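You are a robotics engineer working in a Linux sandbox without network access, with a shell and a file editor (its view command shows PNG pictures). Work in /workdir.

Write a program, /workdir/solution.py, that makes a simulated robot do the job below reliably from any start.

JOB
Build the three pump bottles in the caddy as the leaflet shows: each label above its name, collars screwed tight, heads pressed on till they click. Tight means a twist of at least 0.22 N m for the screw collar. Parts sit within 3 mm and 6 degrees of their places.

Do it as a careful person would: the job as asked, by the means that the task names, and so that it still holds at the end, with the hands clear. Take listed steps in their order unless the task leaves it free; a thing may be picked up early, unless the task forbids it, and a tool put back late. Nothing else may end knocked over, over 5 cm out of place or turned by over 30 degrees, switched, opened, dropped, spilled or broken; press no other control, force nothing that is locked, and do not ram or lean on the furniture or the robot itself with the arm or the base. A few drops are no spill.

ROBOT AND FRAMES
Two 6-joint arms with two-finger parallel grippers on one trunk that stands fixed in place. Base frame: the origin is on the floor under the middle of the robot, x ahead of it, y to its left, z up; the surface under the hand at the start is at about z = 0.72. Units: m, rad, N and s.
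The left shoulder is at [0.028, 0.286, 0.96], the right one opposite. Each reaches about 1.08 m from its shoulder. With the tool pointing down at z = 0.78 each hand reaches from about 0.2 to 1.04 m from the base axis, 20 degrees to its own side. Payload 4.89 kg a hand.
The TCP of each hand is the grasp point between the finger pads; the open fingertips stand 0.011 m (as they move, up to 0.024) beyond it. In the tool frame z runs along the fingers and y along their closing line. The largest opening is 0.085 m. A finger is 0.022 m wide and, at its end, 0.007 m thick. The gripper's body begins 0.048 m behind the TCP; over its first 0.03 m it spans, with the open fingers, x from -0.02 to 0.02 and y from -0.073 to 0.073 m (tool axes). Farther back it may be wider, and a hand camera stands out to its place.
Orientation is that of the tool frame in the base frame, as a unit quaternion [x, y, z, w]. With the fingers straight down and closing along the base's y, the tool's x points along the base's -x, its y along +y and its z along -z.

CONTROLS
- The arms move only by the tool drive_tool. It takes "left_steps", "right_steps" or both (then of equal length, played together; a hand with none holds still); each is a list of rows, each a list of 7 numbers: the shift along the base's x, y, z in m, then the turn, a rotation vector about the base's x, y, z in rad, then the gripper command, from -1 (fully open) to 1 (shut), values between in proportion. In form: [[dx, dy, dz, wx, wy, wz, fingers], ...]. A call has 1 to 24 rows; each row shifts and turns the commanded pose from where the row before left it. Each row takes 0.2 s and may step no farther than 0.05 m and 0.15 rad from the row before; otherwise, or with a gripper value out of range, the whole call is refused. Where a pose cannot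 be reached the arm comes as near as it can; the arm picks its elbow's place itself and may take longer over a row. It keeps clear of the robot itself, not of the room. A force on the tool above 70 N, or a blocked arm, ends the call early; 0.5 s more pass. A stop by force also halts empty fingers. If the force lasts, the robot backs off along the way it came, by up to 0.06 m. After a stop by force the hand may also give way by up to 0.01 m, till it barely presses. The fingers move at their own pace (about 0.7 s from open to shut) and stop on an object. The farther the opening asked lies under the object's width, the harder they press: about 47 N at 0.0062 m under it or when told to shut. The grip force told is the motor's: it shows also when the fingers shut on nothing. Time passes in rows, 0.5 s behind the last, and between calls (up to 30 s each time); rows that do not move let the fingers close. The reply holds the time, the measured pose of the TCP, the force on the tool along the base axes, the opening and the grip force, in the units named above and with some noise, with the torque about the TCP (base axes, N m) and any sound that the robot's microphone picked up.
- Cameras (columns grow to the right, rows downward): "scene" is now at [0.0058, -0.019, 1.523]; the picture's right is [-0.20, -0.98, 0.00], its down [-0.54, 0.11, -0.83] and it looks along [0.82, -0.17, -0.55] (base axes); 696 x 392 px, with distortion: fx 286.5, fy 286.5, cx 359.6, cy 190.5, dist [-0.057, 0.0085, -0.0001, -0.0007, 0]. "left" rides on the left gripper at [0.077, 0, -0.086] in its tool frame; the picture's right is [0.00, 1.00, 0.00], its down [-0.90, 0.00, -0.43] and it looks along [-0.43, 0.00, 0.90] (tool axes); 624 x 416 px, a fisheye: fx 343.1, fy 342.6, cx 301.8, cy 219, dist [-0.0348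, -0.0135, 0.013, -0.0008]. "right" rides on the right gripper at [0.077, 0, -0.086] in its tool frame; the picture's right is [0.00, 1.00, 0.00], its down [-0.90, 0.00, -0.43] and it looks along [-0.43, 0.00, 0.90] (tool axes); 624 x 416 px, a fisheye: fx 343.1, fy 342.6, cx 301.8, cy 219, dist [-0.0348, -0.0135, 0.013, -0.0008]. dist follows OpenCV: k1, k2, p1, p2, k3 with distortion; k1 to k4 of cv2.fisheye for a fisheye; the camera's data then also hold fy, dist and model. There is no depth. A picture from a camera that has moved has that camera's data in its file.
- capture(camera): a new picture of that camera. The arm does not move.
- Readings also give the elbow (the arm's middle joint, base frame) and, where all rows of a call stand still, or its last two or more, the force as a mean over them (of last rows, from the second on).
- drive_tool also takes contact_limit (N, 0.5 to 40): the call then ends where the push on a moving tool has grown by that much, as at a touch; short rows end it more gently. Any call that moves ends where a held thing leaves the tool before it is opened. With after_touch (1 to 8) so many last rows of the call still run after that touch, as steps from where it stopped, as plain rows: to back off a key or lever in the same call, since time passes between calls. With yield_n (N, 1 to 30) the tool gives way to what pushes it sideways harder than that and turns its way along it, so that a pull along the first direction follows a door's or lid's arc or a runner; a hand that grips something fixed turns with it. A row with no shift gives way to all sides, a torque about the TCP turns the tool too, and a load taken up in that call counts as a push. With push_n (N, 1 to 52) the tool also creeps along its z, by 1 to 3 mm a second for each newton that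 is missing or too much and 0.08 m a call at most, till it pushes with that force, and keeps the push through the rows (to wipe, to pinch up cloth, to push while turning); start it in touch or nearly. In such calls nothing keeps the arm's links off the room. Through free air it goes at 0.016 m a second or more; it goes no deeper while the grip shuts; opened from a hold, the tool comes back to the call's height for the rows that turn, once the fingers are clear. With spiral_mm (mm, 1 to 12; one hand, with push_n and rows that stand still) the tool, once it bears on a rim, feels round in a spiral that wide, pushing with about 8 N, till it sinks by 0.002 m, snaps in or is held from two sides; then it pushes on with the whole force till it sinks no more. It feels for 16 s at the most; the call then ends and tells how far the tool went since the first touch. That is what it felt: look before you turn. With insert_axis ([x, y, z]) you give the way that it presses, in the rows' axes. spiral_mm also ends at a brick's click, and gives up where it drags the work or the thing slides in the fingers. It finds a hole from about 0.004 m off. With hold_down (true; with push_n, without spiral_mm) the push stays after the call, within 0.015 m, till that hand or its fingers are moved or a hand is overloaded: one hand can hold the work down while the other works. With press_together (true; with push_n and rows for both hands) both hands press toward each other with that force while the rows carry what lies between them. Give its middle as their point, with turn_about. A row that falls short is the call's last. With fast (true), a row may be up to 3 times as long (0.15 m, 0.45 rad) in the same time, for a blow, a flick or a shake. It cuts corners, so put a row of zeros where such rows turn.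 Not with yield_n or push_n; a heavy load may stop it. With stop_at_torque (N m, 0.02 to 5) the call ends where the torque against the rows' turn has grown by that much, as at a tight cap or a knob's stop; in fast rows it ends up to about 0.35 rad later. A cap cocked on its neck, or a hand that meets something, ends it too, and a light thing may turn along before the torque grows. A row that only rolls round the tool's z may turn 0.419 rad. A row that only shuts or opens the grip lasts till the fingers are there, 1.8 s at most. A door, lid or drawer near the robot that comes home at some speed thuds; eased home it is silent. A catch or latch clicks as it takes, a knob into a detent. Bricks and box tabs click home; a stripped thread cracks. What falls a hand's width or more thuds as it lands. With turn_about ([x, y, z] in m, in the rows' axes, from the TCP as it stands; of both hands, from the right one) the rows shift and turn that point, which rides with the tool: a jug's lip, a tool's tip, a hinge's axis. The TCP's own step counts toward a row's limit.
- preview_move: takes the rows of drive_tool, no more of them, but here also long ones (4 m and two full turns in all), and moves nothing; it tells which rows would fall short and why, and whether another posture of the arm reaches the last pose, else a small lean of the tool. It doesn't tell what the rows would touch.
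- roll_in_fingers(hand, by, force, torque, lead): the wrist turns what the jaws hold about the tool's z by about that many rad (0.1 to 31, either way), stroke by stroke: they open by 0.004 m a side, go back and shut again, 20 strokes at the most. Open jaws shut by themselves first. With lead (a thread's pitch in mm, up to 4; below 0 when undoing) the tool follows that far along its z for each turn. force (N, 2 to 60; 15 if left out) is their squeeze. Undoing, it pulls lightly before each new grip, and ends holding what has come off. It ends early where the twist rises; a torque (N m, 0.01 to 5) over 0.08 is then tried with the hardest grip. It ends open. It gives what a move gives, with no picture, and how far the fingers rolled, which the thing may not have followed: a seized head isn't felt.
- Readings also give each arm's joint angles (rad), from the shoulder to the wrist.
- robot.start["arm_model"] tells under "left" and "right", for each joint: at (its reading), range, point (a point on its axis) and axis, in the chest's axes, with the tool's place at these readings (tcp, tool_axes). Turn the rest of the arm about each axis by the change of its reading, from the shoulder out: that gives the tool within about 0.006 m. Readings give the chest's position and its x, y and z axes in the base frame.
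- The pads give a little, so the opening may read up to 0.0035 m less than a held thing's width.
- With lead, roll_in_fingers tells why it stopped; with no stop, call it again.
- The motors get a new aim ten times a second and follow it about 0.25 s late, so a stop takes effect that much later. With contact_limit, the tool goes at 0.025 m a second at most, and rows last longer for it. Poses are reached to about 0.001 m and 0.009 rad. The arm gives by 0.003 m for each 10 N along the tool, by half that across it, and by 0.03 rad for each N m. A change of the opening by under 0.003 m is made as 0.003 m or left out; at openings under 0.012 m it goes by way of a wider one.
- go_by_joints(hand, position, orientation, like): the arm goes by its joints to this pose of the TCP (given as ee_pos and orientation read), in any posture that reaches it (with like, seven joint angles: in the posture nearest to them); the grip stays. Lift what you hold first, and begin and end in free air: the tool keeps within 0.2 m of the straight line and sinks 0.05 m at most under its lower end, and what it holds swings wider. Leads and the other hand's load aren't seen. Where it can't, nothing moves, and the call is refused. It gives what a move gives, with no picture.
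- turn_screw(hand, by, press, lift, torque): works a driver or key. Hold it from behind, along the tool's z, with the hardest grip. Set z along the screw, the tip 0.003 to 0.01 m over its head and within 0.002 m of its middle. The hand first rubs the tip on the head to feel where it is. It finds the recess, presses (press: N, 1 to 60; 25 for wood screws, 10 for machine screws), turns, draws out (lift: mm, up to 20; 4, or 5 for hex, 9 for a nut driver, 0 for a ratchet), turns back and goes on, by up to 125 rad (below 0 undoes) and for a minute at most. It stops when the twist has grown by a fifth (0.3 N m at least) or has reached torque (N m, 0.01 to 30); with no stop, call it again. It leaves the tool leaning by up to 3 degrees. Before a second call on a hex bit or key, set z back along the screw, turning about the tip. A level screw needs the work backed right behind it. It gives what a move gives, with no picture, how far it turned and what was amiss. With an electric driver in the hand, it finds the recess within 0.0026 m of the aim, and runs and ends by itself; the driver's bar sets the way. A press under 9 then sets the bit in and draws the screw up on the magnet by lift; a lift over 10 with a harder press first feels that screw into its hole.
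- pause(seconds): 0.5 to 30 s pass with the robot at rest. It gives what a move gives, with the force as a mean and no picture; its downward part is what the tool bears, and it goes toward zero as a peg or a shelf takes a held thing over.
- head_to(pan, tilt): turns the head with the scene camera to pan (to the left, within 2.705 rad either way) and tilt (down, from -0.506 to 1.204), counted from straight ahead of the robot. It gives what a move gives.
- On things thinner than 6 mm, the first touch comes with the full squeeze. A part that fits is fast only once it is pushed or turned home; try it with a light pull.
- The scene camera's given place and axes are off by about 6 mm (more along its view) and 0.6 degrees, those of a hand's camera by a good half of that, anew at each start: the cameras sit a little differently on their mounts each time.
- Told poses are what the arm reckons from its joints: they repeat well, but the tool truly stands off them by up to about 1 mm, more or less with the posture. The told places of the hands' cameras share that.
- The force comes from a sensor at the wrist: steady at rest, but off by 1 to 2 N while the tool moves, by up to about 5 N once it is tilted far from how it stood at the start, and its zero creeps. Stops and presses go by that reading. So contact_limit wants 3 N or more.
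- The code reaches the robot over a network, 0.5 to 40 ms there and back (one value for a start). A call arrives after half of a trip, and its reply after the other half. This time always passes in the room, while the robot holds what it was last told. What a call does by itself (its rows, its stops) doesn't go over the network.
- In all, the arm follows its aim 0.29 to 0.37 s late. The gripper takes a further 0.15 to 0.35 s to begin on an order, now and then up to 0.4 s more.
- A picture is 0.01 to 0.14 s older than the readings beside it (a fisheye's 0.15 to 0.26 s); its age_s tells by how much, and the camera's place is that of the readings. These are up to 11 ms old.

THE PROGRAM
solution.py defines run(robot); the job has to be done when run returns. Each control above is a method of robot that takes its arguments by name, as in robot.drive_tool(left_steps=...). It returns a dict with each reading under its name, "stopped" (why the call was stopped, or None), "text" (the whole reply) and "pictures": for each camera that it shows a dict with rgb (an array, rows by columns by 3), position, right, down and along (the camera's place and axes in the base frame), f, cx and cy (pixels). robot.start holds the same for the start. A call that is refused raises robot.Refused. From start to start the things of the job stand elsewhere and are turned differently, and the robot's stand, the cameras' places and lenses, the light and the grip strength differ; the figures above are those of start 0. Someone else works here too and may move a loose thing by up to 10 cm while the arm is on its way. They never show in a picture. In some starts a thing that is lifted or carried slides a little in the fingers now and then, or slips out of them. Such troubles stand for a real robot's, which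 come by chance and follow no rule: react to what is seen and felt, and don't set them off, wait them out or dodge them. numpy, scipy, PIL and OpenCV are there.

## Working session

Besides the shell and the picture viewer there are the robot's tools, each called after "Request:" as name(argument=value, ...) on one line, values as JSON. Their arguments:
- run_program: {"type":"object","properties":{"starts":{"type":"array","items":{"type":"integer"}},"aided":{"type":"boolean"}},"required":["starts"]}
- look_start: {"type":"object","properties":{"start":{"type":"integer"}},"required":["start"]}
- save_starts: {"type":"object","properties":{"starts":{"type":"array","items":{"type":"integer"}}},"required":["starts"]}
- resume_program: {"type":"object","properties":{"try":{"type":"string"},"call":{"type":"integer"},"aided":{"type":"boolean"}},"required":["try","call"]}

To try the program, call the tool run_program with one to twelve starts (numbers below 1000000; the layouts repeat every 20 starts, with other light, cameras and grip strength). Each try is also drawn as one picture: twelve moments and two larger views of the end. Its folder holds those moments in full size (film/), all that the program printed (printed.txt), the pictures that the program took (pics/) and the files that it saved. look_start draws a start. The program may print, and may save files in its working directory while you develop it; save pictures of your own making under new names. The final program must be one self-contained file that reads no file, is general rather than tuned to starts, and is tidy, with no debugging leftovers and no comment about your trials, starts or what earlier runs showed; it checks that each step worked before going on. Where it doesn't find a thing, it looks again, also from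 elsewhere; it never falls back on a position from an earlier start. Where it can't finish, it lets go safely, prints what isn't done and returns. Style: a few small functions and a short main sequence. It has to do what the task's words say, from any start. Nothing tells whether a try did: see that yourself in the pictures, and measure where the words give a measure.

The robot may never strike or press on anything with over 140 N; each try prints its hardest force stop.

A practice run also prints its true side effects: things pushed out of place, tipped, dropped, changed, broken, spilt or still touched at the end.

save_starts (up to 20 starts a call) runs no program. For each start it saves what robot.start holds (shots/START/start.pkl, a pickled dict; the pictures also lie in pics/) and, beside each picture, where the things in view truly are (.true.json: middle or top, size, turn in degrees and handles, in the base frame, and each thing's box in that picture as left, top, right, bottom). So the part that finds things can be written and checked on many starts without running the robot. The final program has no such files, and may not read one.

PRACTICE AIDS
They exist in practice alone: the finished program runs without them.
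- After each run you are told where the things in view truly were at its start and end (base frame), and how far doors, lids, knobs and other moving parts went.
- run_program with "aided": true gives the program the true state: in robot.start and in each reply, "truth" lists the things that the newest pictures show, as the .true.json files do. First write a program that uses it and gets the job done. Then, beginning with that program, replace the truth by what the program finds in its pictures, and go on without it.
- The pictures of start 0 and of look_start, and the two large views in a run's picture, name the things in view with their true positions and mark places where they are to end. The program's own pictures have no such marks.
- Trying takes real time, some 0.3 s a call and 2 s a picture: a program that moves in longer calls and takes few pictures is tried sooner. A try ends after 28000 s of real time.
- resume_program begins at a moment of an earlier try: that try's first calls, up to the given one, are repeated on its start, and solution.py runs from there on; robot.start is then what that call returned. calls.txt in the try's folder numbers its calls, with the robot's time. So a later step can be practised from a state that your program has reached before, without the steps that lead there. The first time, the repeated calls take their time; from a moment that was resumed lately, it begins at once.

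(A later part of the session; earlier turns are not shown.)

Request:
run_program(starts=[136,137,138,139,140,141,142,143,144,145], aided=false)

```text
start 136: the program ran to its end; ended at 1948 s after 982 calls; force stops 0; side effects: none; picture: runs/045_start136/film.png
truly, at the start (base frame, m): shower caddy middle [0.74, -0.03, 0.742], turned -90.0 degrees; refill bottle middle [0.805, 0.143, 0.785], turned -90.0 degrees; dip tube pump middle [0.805, -0.214, 0.805], turned -90.0 degrees; refill bottle middle [0.805, 0.289, 0.785], turned -90.0 degrees; dip tube pump middle [0.805, -0.276, 0.805], turned -90.0 degrees; refill bottle middle [0.805, 0.216, 0.785], turned -90.0 degrees; dip tube pump middle [0.805, -0.338, 0.805], turned -90.0 degrees; screw collar middle [0.71, 0.278, 0.738], turned -90.0 degrees; pump head middle [0.708, -0.214, 0.739], turned -90.0 degrees; screw collar middle [0.71, 0.216, 0.738], turned -90.0 degrees; pump head middle [0.708, -0.276, 0.739], turned -90.0 degrees; screw collar middle [0.685, 0.12, 0.735], turned -117.0 degrees; pump head middle [0.708, -0.338, 0.739], turned -90.0 degrees; pump board middle [0.76, -0.276, 0.778], turned -90.0 degrees; bottle board middle [0.76, 0.216, 0.724], turned -90.0 degrees
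truly, at the end (base frame, m): shower caddy middle [0.74, -0.03, 0.742], turned -91.0 degrees; refill bottle middle [0.742, 0.043, 0.788], turned -91.0 degrees; dip tube pump middle [0.741, 0.043, 0.813], turned -99.0 degrees; refill bottle middle [0.741, -0.031, 0.788], turned -91.0 degrees; dip tube pump middle [0.741, -0.031, 0.813], turned -97.0 degrees; refill bottle middle [0.739, -0.105, 0.788], turned -91.0 degrees; dip tube pump middle [0.739, -0.104, 0.813], turned -89.0 degrees; screw collar middle [0.741, -0.031, 0.842], turned 71.0 degrees; pump head middle [0.727, -0.104, 0.884], turned -91.0 degrees; screw collar middle [0.742, 0.043, 0.842], turned 70.0 degrees; pump head middle [0.729, -0.031, 0.884], turned -91.0 degrees; screw collar middle [0.739, -0.105, 0.842], turned 172.0 degrees; pump head middle [0.729, 0.044, 0.884], turned -92.0 degrees; pump board middle [0.76, -0.276, 0.778], turned -90.0 degrees
teal bottle: built
purple bottle: built
orange bottle: built

start 137: the program ran to its end; ended at 1746 s after 884 calls; force stops 0; side effects: none; picture: runs/045_start137/film.png
truly, at the start (base frame, m): shower caddy middle [0.74, -0.03, 0.742], turned -90.0 degrees; refill bottle middle [0.784, 0.154, 0.785], turned -95.0 degrees; dip tube pump middle [0.805, -0.214, 0.805], turned -90.0 degrees; refill bottle middle [0.797, 0.299, 0.785], turned -95.0 degrees; dip tube pump middle [0.805, -0.276, 0.805], turned -90.0 degrees; refill bottle middle [0.791, 0.226, 0.785], turned -95.0 degrees; dip tube pump middle [0.805, -0.338, 0.805], turned -90.0 degrees; screw collar middle [0.701, 0.296, 0.738], turned -95.0 degrees; pump head middle [0.708, -0.214, 0.739], turned -90.0 degrees; screw collar middle [0.696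, 0.234, 0.738], turned -95.0 degrees; pump head middle [0.708, -0.276, 0.739], turned -90.0 degrees; screw collar middle [0.691, 0.173, 0.738], turned -95.0 degrees; pump head middle [0.708, -0.338, 0.739], turned -90.0 degrees; pump board middle [0.76, -0.276, 0.778], turned -90.0 degrees; bottle board middle [0.746, 0.23, 0.724], turned -95.0 degrees
truly, at the end (base frame, m): shower caddy middle [0.74, -0.03, 0.742], turned -91.0 degrees; refill bottle middle [0.741, 0.044, 0.788], turned -91.0 degrees; dip tube pump middle [0.738, -0.103, 0.813], turned -96.0 degrees; refill bottle middle [0.739, -0.029, 0.788], turned -91.0 degrees; dip tube pump middle [0.739, -0.029, 0.813], turned -93.0 degrees; refill bottle middle [0.738, -0.104, 0.788], turned -91.0 degrees; dip tube pump middle [0.74, 0.045, 0.813], turned -98.0 degrees; screw collar middle [0.738, -0.104, 0.842], turned 66.0 degrees; pump head middle [0.726, -0.103, 0.884], turned -91.0 degrees; screw collar middle [0.741, 0.044, 0.842], turned 64.0 degrees; pump head middle [0.727, -0.028, 0.884], turned -92.0 degrees; screw collar middle [0.739, -0.029, 0.842], turned 57.0 degrees; pump head middle [0.728, 0.045, 0.884], turned -91.0 degrees; pump board middle [0.76, -0.276, 0.778], turned -90.0 degrees; bottle board middle [0.746, 0.23, 0.724], turned -95.0 degrees
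bring: the left hand has not closed on its part
teal bottle: built
purple bottle: built
orange bottle: built

start 138: the program ran to its end; ended at 1776 s after 891 calls; force stops 0; side effects: none; picture: runs/045_start138/film.png
truly, at the start (base frame, m): shower caddy middle [0.74, -0.03, 0.742], turned -90.0 degrees; refill bottle middle [0.802, 0.148, 0.785], turned -89.0 degrees; dip tube pump middle [0.805, -0.214, 0.805], turned -90.0 degrees; refill bottle middle [0.799, 0.293, 0.785], turned -89.0 degrees; dip tube pump middle [0.805, -0.276, 0.805], turned -90.0 degrees; refill bottle middle [0.8, 0.221, 0.785], turned -89.0 degrees; dip tube pump middle [0.805, -0.338, 0.805], turned -90.0 degrees; screw collar middle [0.704, 0.281, 0.738], turned -89.0 degrees; pump head middle [0.708, -0.214, 0.739], turned -90.0 degrees; screw collar middle [0.705, 0.219, 0.738], turned -89.0 degrees; pump head middle [0.708, -0.276, 0.739], turned -90.0 degrees; screw collar middle [0.707, 0.157, 0.738], turned -89.0 degrees; pump head middle [0.708, -0.338, 0.739], turned -90.0 degrees; bottle board middle [0.755, 0.22, 0.724], turned -89.0 degrees; pump board middle [0.76, -0.276, 0.778], turned -90.0 degrees
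truly, at the end (base frame, m): shower caddy middle [0.74, -0.03, 0.742], turned -91.0 degrees; refill bottle middle [0.741, 0.045, 0.788], turned -91.0 degrees; dip tube pump middle [0.74, -0.104, 0.813], turned -94.0 degrees; refill bottle middle [0.741, -0.03, 0.788], turned -91.0 degrees; dip tube pump middle [0.741, -0.03, 0.813], turned -98.0 degrees; refill bottle middle [0.74, -0.104, 0.788], turned -91.0 degrees; dip tube pump middle [0.741, 0.045, 0.813], turned -88.0 degrees; screw collar middle [0.74, -0.104, 0.842], turned 71.0 degrees; pump head middle [0.728, -0.03, 0.884], turned -92.0 degrees; screw collar middle [0.741, 0.045, 0.842], turned 72.0 degrees; pump head middle [0.728, -0.103, 0.884], turned -91.0 degrees; screw collar middle [0.741, -0.03, 0.842], turned 70.0 degrees; pump head middle [0.729, 0.045, 0.884], turned -90.0 degrees; pump board middle [0.76, -0.276, 0.778], turned -90.0 degrees; bottle board middle [0.755, 0.22, 0.724], turned -89.0 degrees
teal bottle: built
purple bottle: built
orange bottle: built

start 139: the program ran to its end; ended at 1721 s after 890 calls; force stops 0; side effects: none; picture: runs/045_start139/film.png
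truly, at the start (base frame, m): shower caddy middle [0.74, 0.02, 0.742], turned -90.0 degrees; refill bottle middle [0.787, 0.197, 0.785], turned -94.0 degrees; dip tube pump middle [0.805, -0.164, 0.805], turned -90.0 degrees; refill bottle middle [0.797, 0.342, 0.785], turned -94.0 degrees; dip tube pump middle [0.805, -0.226, 0.805], turned -90.0 degrees; refill bottle middle [0.792, 0.269, 0.785], turned -94.0 degrees; dip tube pump middle [0.805, -0.288, 0.805], turned -90.0 degrees; screw collar middle [0.702, 0.338, 0.738], turned -94.0 degrees; pump head middle [0.708, -0.164, 0.739], turned -90.0 degrees; screw collar middle [0.697, 0.276, 0.738], turned -94.0 degrees; pump head middle [0.708, -0.226, 0.739], turned -90.0 degrees; screw collar middle [0.69, 0.181, 0.738], turned 96.0 degrees; pump head middle [0.708, -0.288, 0.739], turned -90.0 degrees; pump board middle [0.76, -0.226, 0.778], turned -90.0 degrees; bottle board middle [0.747, 0.272, 0.724], turned -94.0 degrees
truly, at the end (base frame, m): shower caddy middle [0.74, 0.02, 0.742], turned -91.0 degrees; refill bottle middle [0.741, 0.095, 0.788], turned -91.0 degrees; dip tube pump middle [0.739, -0.053, 0.813], turned -93.0 degrees; refill bottle middle [0.74, 0.021, 0.788], turned -91.0 degrees; dip tube pump middle [0.741, 0.095, 0.813], turned -95.0 degrees; refill bottle middle [0.739, -0.053, 0.788], turned -91.0 degrees; dip tube pump middle [0.74, 0.021, 0.813], turned -96.0 degrees; screw collar middle [0.739, -0.053, 0.842], turned 66.0 degrees; pump head middle [0.727, -0.053, 0.884], turned -90.0 degrees; screw collar middle [0.741, 0.095, 0.842], turned 66.0 degrees; pump head middle [0.728, 0.021, 0.884], turned -92.0 degrees; screw collar middle [0.74, 0.021, 0.842], turned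 -104.0 degrees; pump head middle [0.729, 0.096, 0.884], turned -91.0 degrees; bottle board middle [0.747, 0.272, 0.724], turned -94.0 degrees; pump board middle [0.76, -0.226, 0.778], turned -90.0 degrees
teal bottle: built
purple bottle: built
orange bottle: built

start 140: the program ran to its end; ended at 1809 s after 896 calls; force stops 0; side effects: none; picture: runs/045_start140/film.png
truly, at the start (base frame, m): shower caddy middle [0.74, -0.03, 0.742], turned -90.0 degrees; refill bottle middle [0.805, 0.143, 0.785], turned -90.0 degrees; dip tube pump middle [0.805, -0.214, 0.805], turned -90.0 degrees; refill bottle middle [0.805, 0.289, 0.785], turned -90.0 degrees; dip tube pump middle [0.805, -0.276, 0.805], turned -90.0 degrees; refill bottle middle [0.805, 0.216, 0.785], turned -90.0 degrees; dip tube pump middle [0.805, -0.338, 0.805], turned -90.0 degrees; screw collar middle [0.71, 0.278, 0.738], turned -90.0 degrees; pump head middle [0.708, -0.214, 0.739], turned -90.0 degrees; screw collar middle [0.71, 0.216, 0.738], turned -90.0 degrees; pump head middle [0.708, -0.276, 0.739], turned -90.0 degrees; screw collar middle [0.706, 0.124, 0.738], turned -14.0 degrees; pump head middle [0.708, -0.338, 0.739], turned -90.0 degrees; bottle board middle [0.76, 0.216, 0.724], turned -90.0 degrees; pump board middle [0.76, -0.276, 0.778], turned -90.0 degrees
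truly, at the end (base frame, m): shower caddy middle [0.74, -0.03, 0.742], turned -91.0 degrees; refill bottle middle [0.741, 0.045, 0.788], turned -91.0 degrees; dip tube pump middle [0.739, -0.104, 0.813], turned -96.0 degrees; refill bottle middle [0.74, -0.03, 0.788], turned -91.0 degrees; dip tube pump middle [0.74, 0.044, 0.813], turned -94.0 degrees; refill bottle middle [0.74, -0.104, 0.788], turned -91.0 degrees; dip tube pump middle [0.74, -0.03, 0.813], turned -97.0 degrees; screw collar middle [0.74, -0.104, 0.842], turned 69.0 degrees; pump head middle [0.728, 0.045, 0.884], turned -91.0 degrees; screw collar middle [0.74, -0.03, 0.842], turned 68.0 degrees; pump head middle [0.728, -0.03, 0.884], turned -92.0 degrees; screw collar middle [0.741, 0.045, 0.842], turned 176.0 degrees; pump head middle [0.727, -0.104, 0.884], turned -92.0 degrees; pump board middle [0.76, -0.276, 0.778], turned -90.0 degrees
teal bottle: built
purple bottle: built
orange bottle: built

start 141: the program ran to its end; ended at 2350 s after 1185 calls; force stops 0; side effects: none; picture: runs/045_start141/film.png
truly, at the start (base frame, m): shower caddy middle [0.74, 0.02, 0.742], turned -90.0 degrees; refill bottle middle [0.797, 0.184, 0.785], turned -93.0 degrees; dip tube pump middle [0.805, -0.164, 0.805], turned -90.0 degrees; refill bottle middle [0.805, 0.329, 0.785], turned -93.0 degrees; dip tube pump middle [0.805, -0.226, 0.805], turned -90.0 degrees; refill bottle middle [0.801, 0.257, 0.785], turned -93.0 degrees; dip tube pump middle [0.805, -0.288, 0.805], turned -90.0 degrees; screw collar middle [0.71, 0.324, 0.738], turned -93.0 degrees; pump head middle [0.708, -0.164, 0.739], turned -90.0 degrees; screw collar middle [0.706, 0.262,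 0.738], turned -93.0 degrees; pump head middle [0.708, -0.226, 0.739], turned -90.0 degrees; screw collar middle [0.703, 0.2, 0.738], turned -93.0 degrees; pump head middle [0.708, -0.288, 0.739], turned -90.0 degrees; pump board middle [0.76, -0.226, 0.778], turned -90.0 degrees; bottle board middle [0.756, 0.259, 0.724], turned -93.0 degrees
truly, at the end (base frame, m): shower caddy middle [0.74, 0.019, 0.742], turned -92.0 degrees; refill bottle middle [0.742, 0.093, 0.788], turned -92.0 degrees; dip tube pump middle [0.738, -0.055, 0.813], turned -98.0 degrees; refill bottle middle [0.74, 0.02, 0.788], turned -92.0 degrees; dip tube pump middle [0.743, 0.092, 0.813], turned -92.0 degrees; refill bottle middle [0.738, -0.055, 0.788], turned -92.0 degrees; dip tube pump middle [0.741, 0.019, 0.813], turned -99.0 degrees; screw collar middle [0.738, -0.055, 0.842], turned 63.0 degrees; pump head middle [0.73, 0.092, 0.885], turned -90.0 degrees; screw collar middle [0.742, 0.093, 0.842], turned 64.0 degrees; pump head middle [0.729, 0.02, 0.884], turned -93.0 degrees; screw collar middle [0.74, 0.02, 0.842], turned 66.0 degrees; pump head middle [0.726, -0.055, 0.885], turned -91.0 degrees; bottle board middle [0.756, 0.259, 0.724], turned -93.0 degrees; pump board middle [0.76, -0.226, 0.778], turned -90.0 degrees
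bring: the head is not where it was
teal bottle: built
purple bottle: built
orange bottle: built

start 142: the program ran to its end; ended at 2069 s after 1012 calls; force stops 0; side effects: none; picture: runs/045_start142/film.png
truly, at the start (base frame, m): shower caddy middle [0.689, -0.129, 0.742], turned -89.0 degrees; refill bottle middle [0.741, 0.043, 0.785], turned -93.0 degrees; dip tube pump middle [0.755, -0.314, 0.805], turned -90.0 degrees; refill bottle middle [0.749, 0.187, 0.785], turned -93.0 degrees; dip tube pump middle [0.755, -0.376, 0.805], turned -90.0 degrees; refill bottle middle [0.745, 0.115, 0.785], turned -93.0 degrees; dip tube pump middle [0.755, -0.438, 0.805], turned -90.0 degrees; screw collar middle [0.654, 0.182, 0.738], turned -93.0 degrees; pump head middle [0.658, -0.314, 0.739], turned -90.0 degrees; screw collar middle [0.65, 0.121, 0.738], turned -93.0 degrees; pump head middle [0.658, -0.376, 0.739], turned -90.0 degrees; screw collar middle [0.646, 0.059, 0.738], turned -93.0 degrees; pump head middle [0.658, -0.438, 0.739], turned -90.0 degrees; bottle board middle [0.7, 0.118, 0.724], turned -93.0 degrees; pump board middle [0.71, -0.376, 0.778], turned -90.0 degrees
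truly, at the end (base frame, m): shower caddy middle [0.69, -0.129, 0.742], turned -90.0 degrees; refill bottle middle [0.69, -0.055, 0.788], turned -91.0 degrees; dip tube pump middle [0.689, -0.202, 0.813], turned -95.0 degrees; refill bottle middle [0.69, -0.128, 0.788], turned -90.0 degrees; dip tube pump middle [0.689, -0.054, 0.813], turned -98.0 degrees; refill bottle middle [0.689, -0.202, 0.788], turned -90.0 degrees; dip tube pump middle [0.69, -0.128, 0.813], turned -97.0 degrees; screw collar middle [0.69, -0.128, 0.842], turned 66.0 degrees; pump head middle [0.677, -0.054, 0.884], turned -90.0 degrees; screw collar middle [0.689, -0.202, 0.842], turned 62.0 degrees; pump head middle [0.678, -0.128, 0.884], turned -91.0 degrees; screw collar middle [0.69, -0.055, 0.842], turned 60.0 degrees; pump head middle [0.677, -0.202, 0.884], turned -92.0 degrees; pump board middle [0.71, -0.376, 0.778], turned -90.0 degrees
bring: the collar is not where it was
teal bottle: built
purple bottle: built
orange bottle: built

start 143: the program ran to its end; ended at 2171 s after 1023 calls; force stops 0; side effects: none; picture: runs/045_start143/film.png
truly, at the start (base frame, m): shower caddy middle [0.69, -0.13, 0.742], turned -90.0 degrees; refill bottle middle [0.749, 0.049, 0.785], turned -101.0 degrees; dip tube pump middle [0.755, -0.314, 0.805], turned -90.0 degrees; refill bottle middle [0.777, 0.191, 0.785], turned -101.0 degrees; dip tube pump middle [0.755, -0.376, 0.805], turned -90.0 degrees; refill bottle middle [0.763, 0.12, 0.785], turned -101.0 degrees; dip tube pump middle [0.755, -0.438, 0.805], turned -90.0 degrees; screw collar middle [0.682, 0.199, 0.738], turned -101.0 degrees; pump head middle [0.658, -0.314, 0.739], turned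 -90.0 degrees; screw collar middle [0.67, 0.138, 0.738], turned -101.0 degrees; pump head middle [0.658, -0.376, 0.739], turned -90.0 degrees; screw collar middle [0.658, 0.078, 0.738], turned -101.0 degrees; pump head middle [0.658, -0.438, 0.739], turned -90.0 degrees; pump board middle [0.71, -0.376, 0.778], turned -90.0 degrees; bottle board middle [0.719, 0.129, 0.724], turned -101.0 degrees
truly, at the end (base frame, m): shower caddy middle [0.69, -0.13, 0.742], turned -91.0 degrees; refill bottle middle [0.691, -0.055, 0.788], turned -91.0 degrees; dip tube pump middle [0.691, -0.055, 0.813], turned -97.0 degrees; refill bottle middle [0.69, -0.129, 0.788], turned -91.0 degrees; dip tube pump middle [0.688, -0.203, 0.813], turned -96.0 degrees; refill bottle middle [0.687, -0.203, 0.788], turned -91.0 degrees; dip tube pump middle [0.689, -0.129, 0.813], turned -99.0 degrees; screw collar middle [0.687, -0.203, 0.842], turned 56.0 degrees; pump head middle [0.679, -0.055, 0.884], turned -90.0 degrees; screw collar middle [0.69, -0.129, 0.842], turned 50.0 degrees; pump head middle [0.676, -0.203, 0.884], turned -92.0 degrees; screw collar middle [0.691, -0.055, 0.842], turned 53.0 degrees; pump head middle [0.677, -0.129, 0.885], turned -91.0 degrees; pump board middle [0.71, -0.376, 0.778], turned -90.0 degrees
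teal bottle: built
purple bottle: built
orange bottle: built

start 144: the program ran to its end; ended at 1756 s after 923 calls; force stops 0; side effects: none; picture: runs/045_start144/film.png
truly, at the start (base frame, m): shower caddy middle [0.738, -0.132, 0.742], turned -93.0 degrees; refill bottle middle [0.805, 0.043, 0.785], turned -90.0 degrees; dip tube pump middle [0.805, -0.314, 0.805], turned -90.0 degrees; refill bottle middle [0.805, 0.189, 0.785], turned -90.0 degrees; dip tube pump middle [0.805, -0.376, 0.805], turned -90.0 degrees; refill bottle middle [0.805, 0.116, 0.785], turned -90.0 degrees; dip tube pump middle [0.805, -0.438, 0.805], turned -90.0 degrees; screw collar middle [0.71, 0.178, 0.738], turned -90.0 degrees; pump head middle [0.708, -0.314, 0.739], turned -90.0 degrees; screw collar middle [0.71, 0.116, 0.738], turned -90.0 degrees; pump head middle [0.708, -0.376, 0.739], turned -90.0 degrees; screw collar middle [0.71, 0.054, 0.738], turned -90.0 degrees; pump head middle [0.708, -0.438, 0.739], turned -90.0 degrees; bottle board middle [0.76, 0.116, 0.724], turned -90.0 degrees; pump board middle [0.76, -0.376, 0.778], turned -90.0 degrees
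truly, at the end (base frame, m): shower caddy middle [0.738, -0.132, 0.742], turned -93.0 degrees; refill bottle middle [0.743, -0.058, 0.788], turned -93.0 degrees; dip tube pump middle [0.735, -0.206, 0.813], turned -97.0 degrees; refill bottle middle [0.739, -0.132, 0.788], turned -94.0 degrees; dip tube pump middle [0.743, -0.058, 0.813], turned -112.0 degrees; refill bottle middle [0.735, -0.206, 0.788], turned -93.0 degrees; dip tube pump middle [0.739, -0.133, 0.813], turned -99.0 degrees; screw collar middle [0.735, -0.206, 0.842], turned 69.0 degrees; pump head middle [0.723, -0.206, 0.884], turned -94.0 degrees; screw collar middle [0.743, -0.058, 0.842], turned 66.0 degrees; pump head middle [0.727, -0.132, 0.884], turned -94.0 degrees; screw collar middle [0.739, -0.132, 0.842], turned 67.0 degrees; pump head middle [0.73, -0.057, 0.884], turned -94.0 degrees; pump board middle [0.76, -0.377, 0.778], turned -90.0 degrees
teal bottle: built
purple bottle: built
orange bottle: built

start 145: the program ran to its end; ended at 1672 s after 815 calls; force stops 0; side effects: none; picture: runs/045_start145/film.png
truly, at the start (base frame, m): shower caddy middle [0.641, -0.072, 0.742], turned -89.0 degrees; refill bottle middle [0.704, 0.094, 0.785], turned -96.0 degrees; dip tube pump middle [0.705, -0.264, 0.805], turned -90.0 degrees; refill bottle middle [0.72, 0.238, 0.785], turned -96.0 degrees; dip tube pump middle [0.705, -0.326, 0.805], turned -90.0 degrees; refill bottle middle [0.712, 0.166, 0.785], turned -96.0 degrees; dip tube pump middle [0.705, -0.388, 0.805], turned -90.0 degrees; screw collar middle [0.624, 0.237, 0.738], turned -96.0 degrees; pump head middle [0.608, -0.264, 0.739], turned -90.0 degrees; screw collar middle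 [0.618, 0.176, 0.738], turned -96.0 degrees; pump head middle [0.608, -0.326, 0.739], turned -90.0 degrees; screw collar middle [0.611, 0.114, 0.738], turned -96.0 degrees; pump head middle [0.608, -0.388, 0.739], turned -90.0 degrees; bottle board middle [0.667, 0.17, 0.724], turned -96.0 degrees; pump board middle [0.66, -0.326, 0.778], turned -90.0 degrees
truly, at the end (base frame, m): shower caddy middle [0.641, -0.072, 0.742], turned -90.0 degrees; refill bottle middle [0.641, 0.002, 0.788], turned -90.0 degrees; dip tube pump middle [0.641, -0.146, 0.813], turned -93.0 degrees; refill bottle middle [0.641, -0.072, 0.788], turned -90.0 degrees; dip tube pump middle [0.64, 0.002, 0.813], turned -91.0 degrees; refill bottle middle [0.641, -0.146, 0.788], turned -90.0 degrees; dip tube pump middle [0.641, -0.072, 0.813], turned -93.0 degrees; screw collar middle [0.641, -0.146, 0.842], turned 63.0 degrees; pump head middle [0.628, 0.002, 0.884], turned -90.0 degrees; screw collar middle [0.641, -0.072, 0.842], turned 65.0 degrees; pump head middle [0.629, -0.146, 0.884], turned -90.0 degrees; screw collar middle [0.641, 0.002, 0.842], turned 66.0 degrees; pump head middle [0.629, -0.072, 0.884], turned -90.0 degrees; pump board middle [0.66, -0.326, 0.778], turned -90.0 degrees; bottle board middle [0.667, 0.17, 0.724], turned -96.0 degrees
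teal bottle: built
purple bottle: built
orange bottle: built
```

```bash
cd /workdir && cmp solution.py dev/prog_045.py && echo same && wc -l solution.py && ls runs | grep '^045' && grep -n -i -E "open\(|truth|pickle|imwrite|\.save" solution.py; for d in runs/045_*; do echo "== $d"; cat $d/printed.txt | head -20; done
```

```text
same
1280 solution.py
045_start136
045_start137
045_start138
045_start139
045_start140
045_start141
045_start142
045_start143
045_start144
045_start145
== runs/045_start136
teal bottle: built
purple bottle: built
orange bottle: built
== runs/045_start137
bring: the left hand has not closed on its part
teal bottle: built
purple bottle: built
orange bottle: built
== runs/045_start138
teal bottle: built
purple bottle: built
orange bottle: built
== runs/045_start139
teal bottle: built
purple bottle: built
orange bottle: built
== runs/045_start140
teal bottle: built
purple bottle: built
orange bottle: built
== runs/045_start141
bring: the head is not where it was
teal bottle: built
purple bottle: built
orange bottle: built
== runs/045_start142
bring: the collar is not where it was
teal bottle: built
purple bottle: built
orange bottle: built
== runs/045_start143
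teal bottle: built
purple bottle: built
orange bottle: built
== runs/045_start144
teal bottle: built
purple bottle: built
orange bottle: built
== runs/045_start145
teal bottle: built
purple bottle: built
orange bottle: built
```

View /workdir/runs/045_start141/film.png

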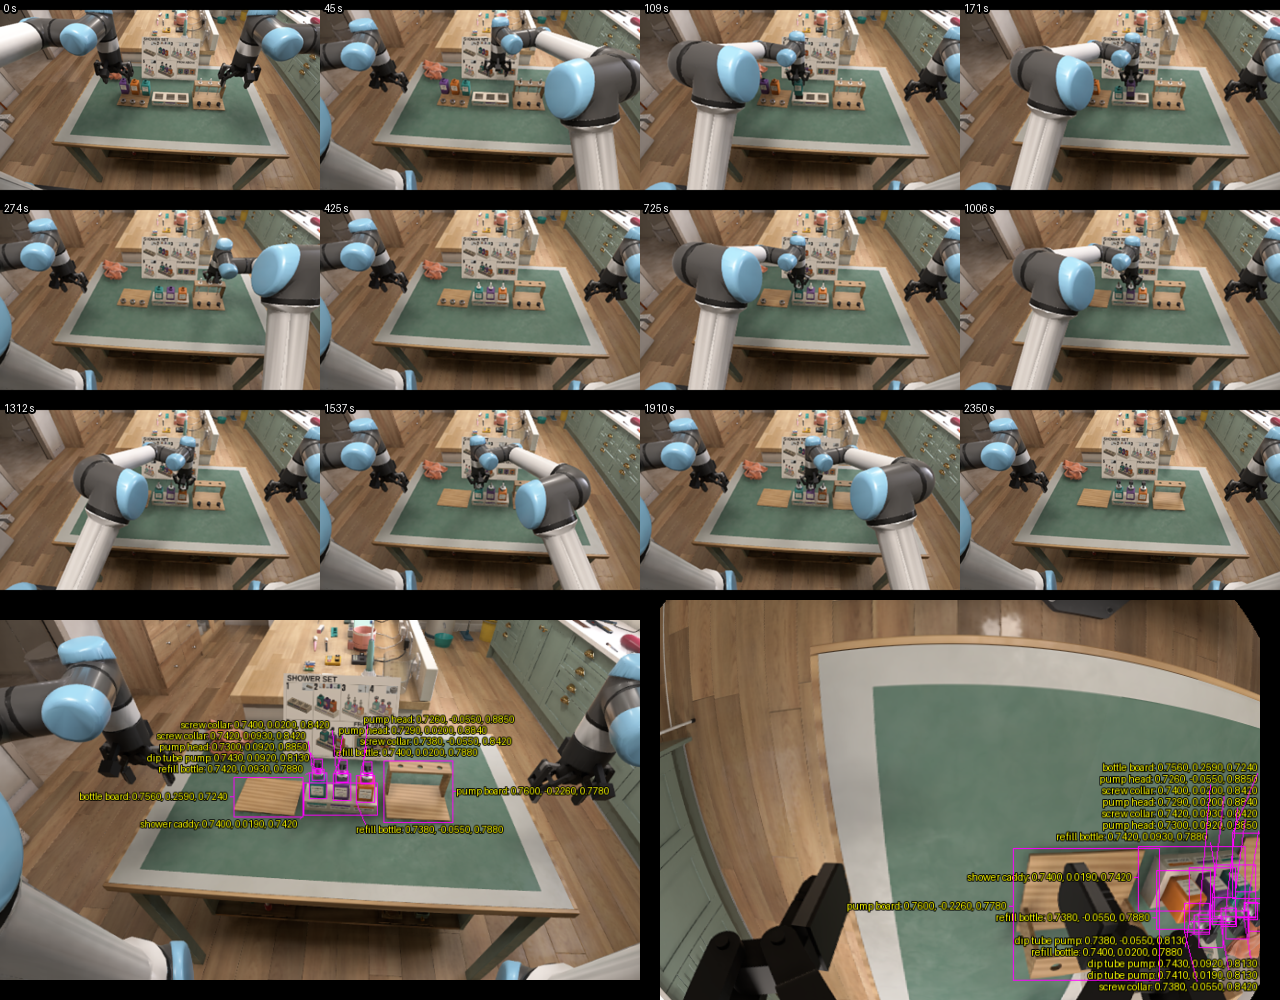

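```bash
cd /workdir && ls runs/045_start141 runs/045_start141/film && ls runs/045_start141/pics | tail -12 && python3 -c "
from PIL import Image
import glob
for f in sorted(glob.glob('runs/045_start141/film/*'))[-4:]:
    try: print(f, Image.open(f).size)
    except Exception as e: print(f, e)
"
```

```text
runs/045_start141:
calls.txt
film
film.png
pics
printed.txt
solution.py

runs/045_start141/film:
00_0s.png
01_45s.png
02_109s.png
03_171s.png
04_274s.png
05_425s.png
06_725s.png
07_1006s.png
08_1312s.png
09_1537s.png
10_1910s.png
11_2350s.png
964_right.json
964_right.png
967_right.json
967_right.png
977_right.json
977_right.png
981_right.json
981_right.png
994_right.json
994_right.png
998_right.json
998_right.png
runs/045_start141/film/08_1312s.png (640, 400)
runs/045_start141/film/09_1537s.png (640, 400)
runs/045_start141/film/10_1910s.png (640, 400)
runs/045_start141/film/11_2350s.png (640, 400)
```

```bash
cd /workdir && python3 -c "
from PIL import Image, ImageDraw
import glob
W=Image.new('RGB',(5*330,2*330))
for i,d in enumerate(sorted(glob.glob('runs/045_start*'))):
    f=sorted(glob.glob(d+'/film/*.png'))[-1]
    im=Image.open(f).convert('RGB')
    import numpy as np
    a=np.asarray(im).astype(int)
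    m=(a[...,2]-a[...,1]>25)&(a[...,0]-a[...,1]>8)
    m[:100]=0; m[280:]=0; m[:,:180]=0; m[:,480:]=0
    ys,xs=np.nonzero(m)
    cx,cy=(int(np.median(xs)),int(np.median(ys))) if len(xs) else (320,180)
    c=im.crop((cx-55,cy-60,cx+55,cy+50)).resize((330,330),Image.LANCZOS)
    ImageDraw.Draw(c).text((4,4),d[-3:],fill='yellow')
    W.paste(c,((i%5)*330,(i//5)*330))
W.save('dev/final_ends.png')
"
```

```text
(no output)
```

View /workdir/dev/final_ends.png

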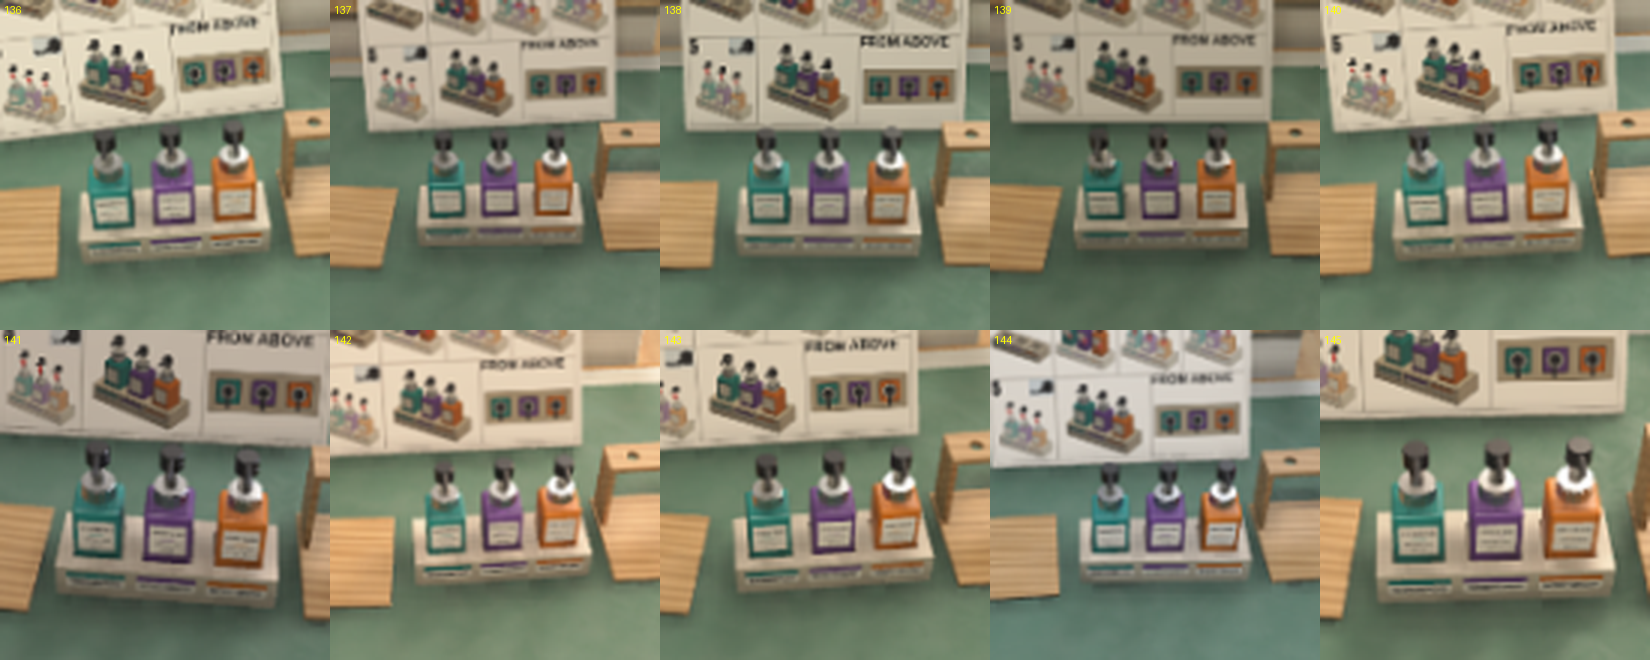

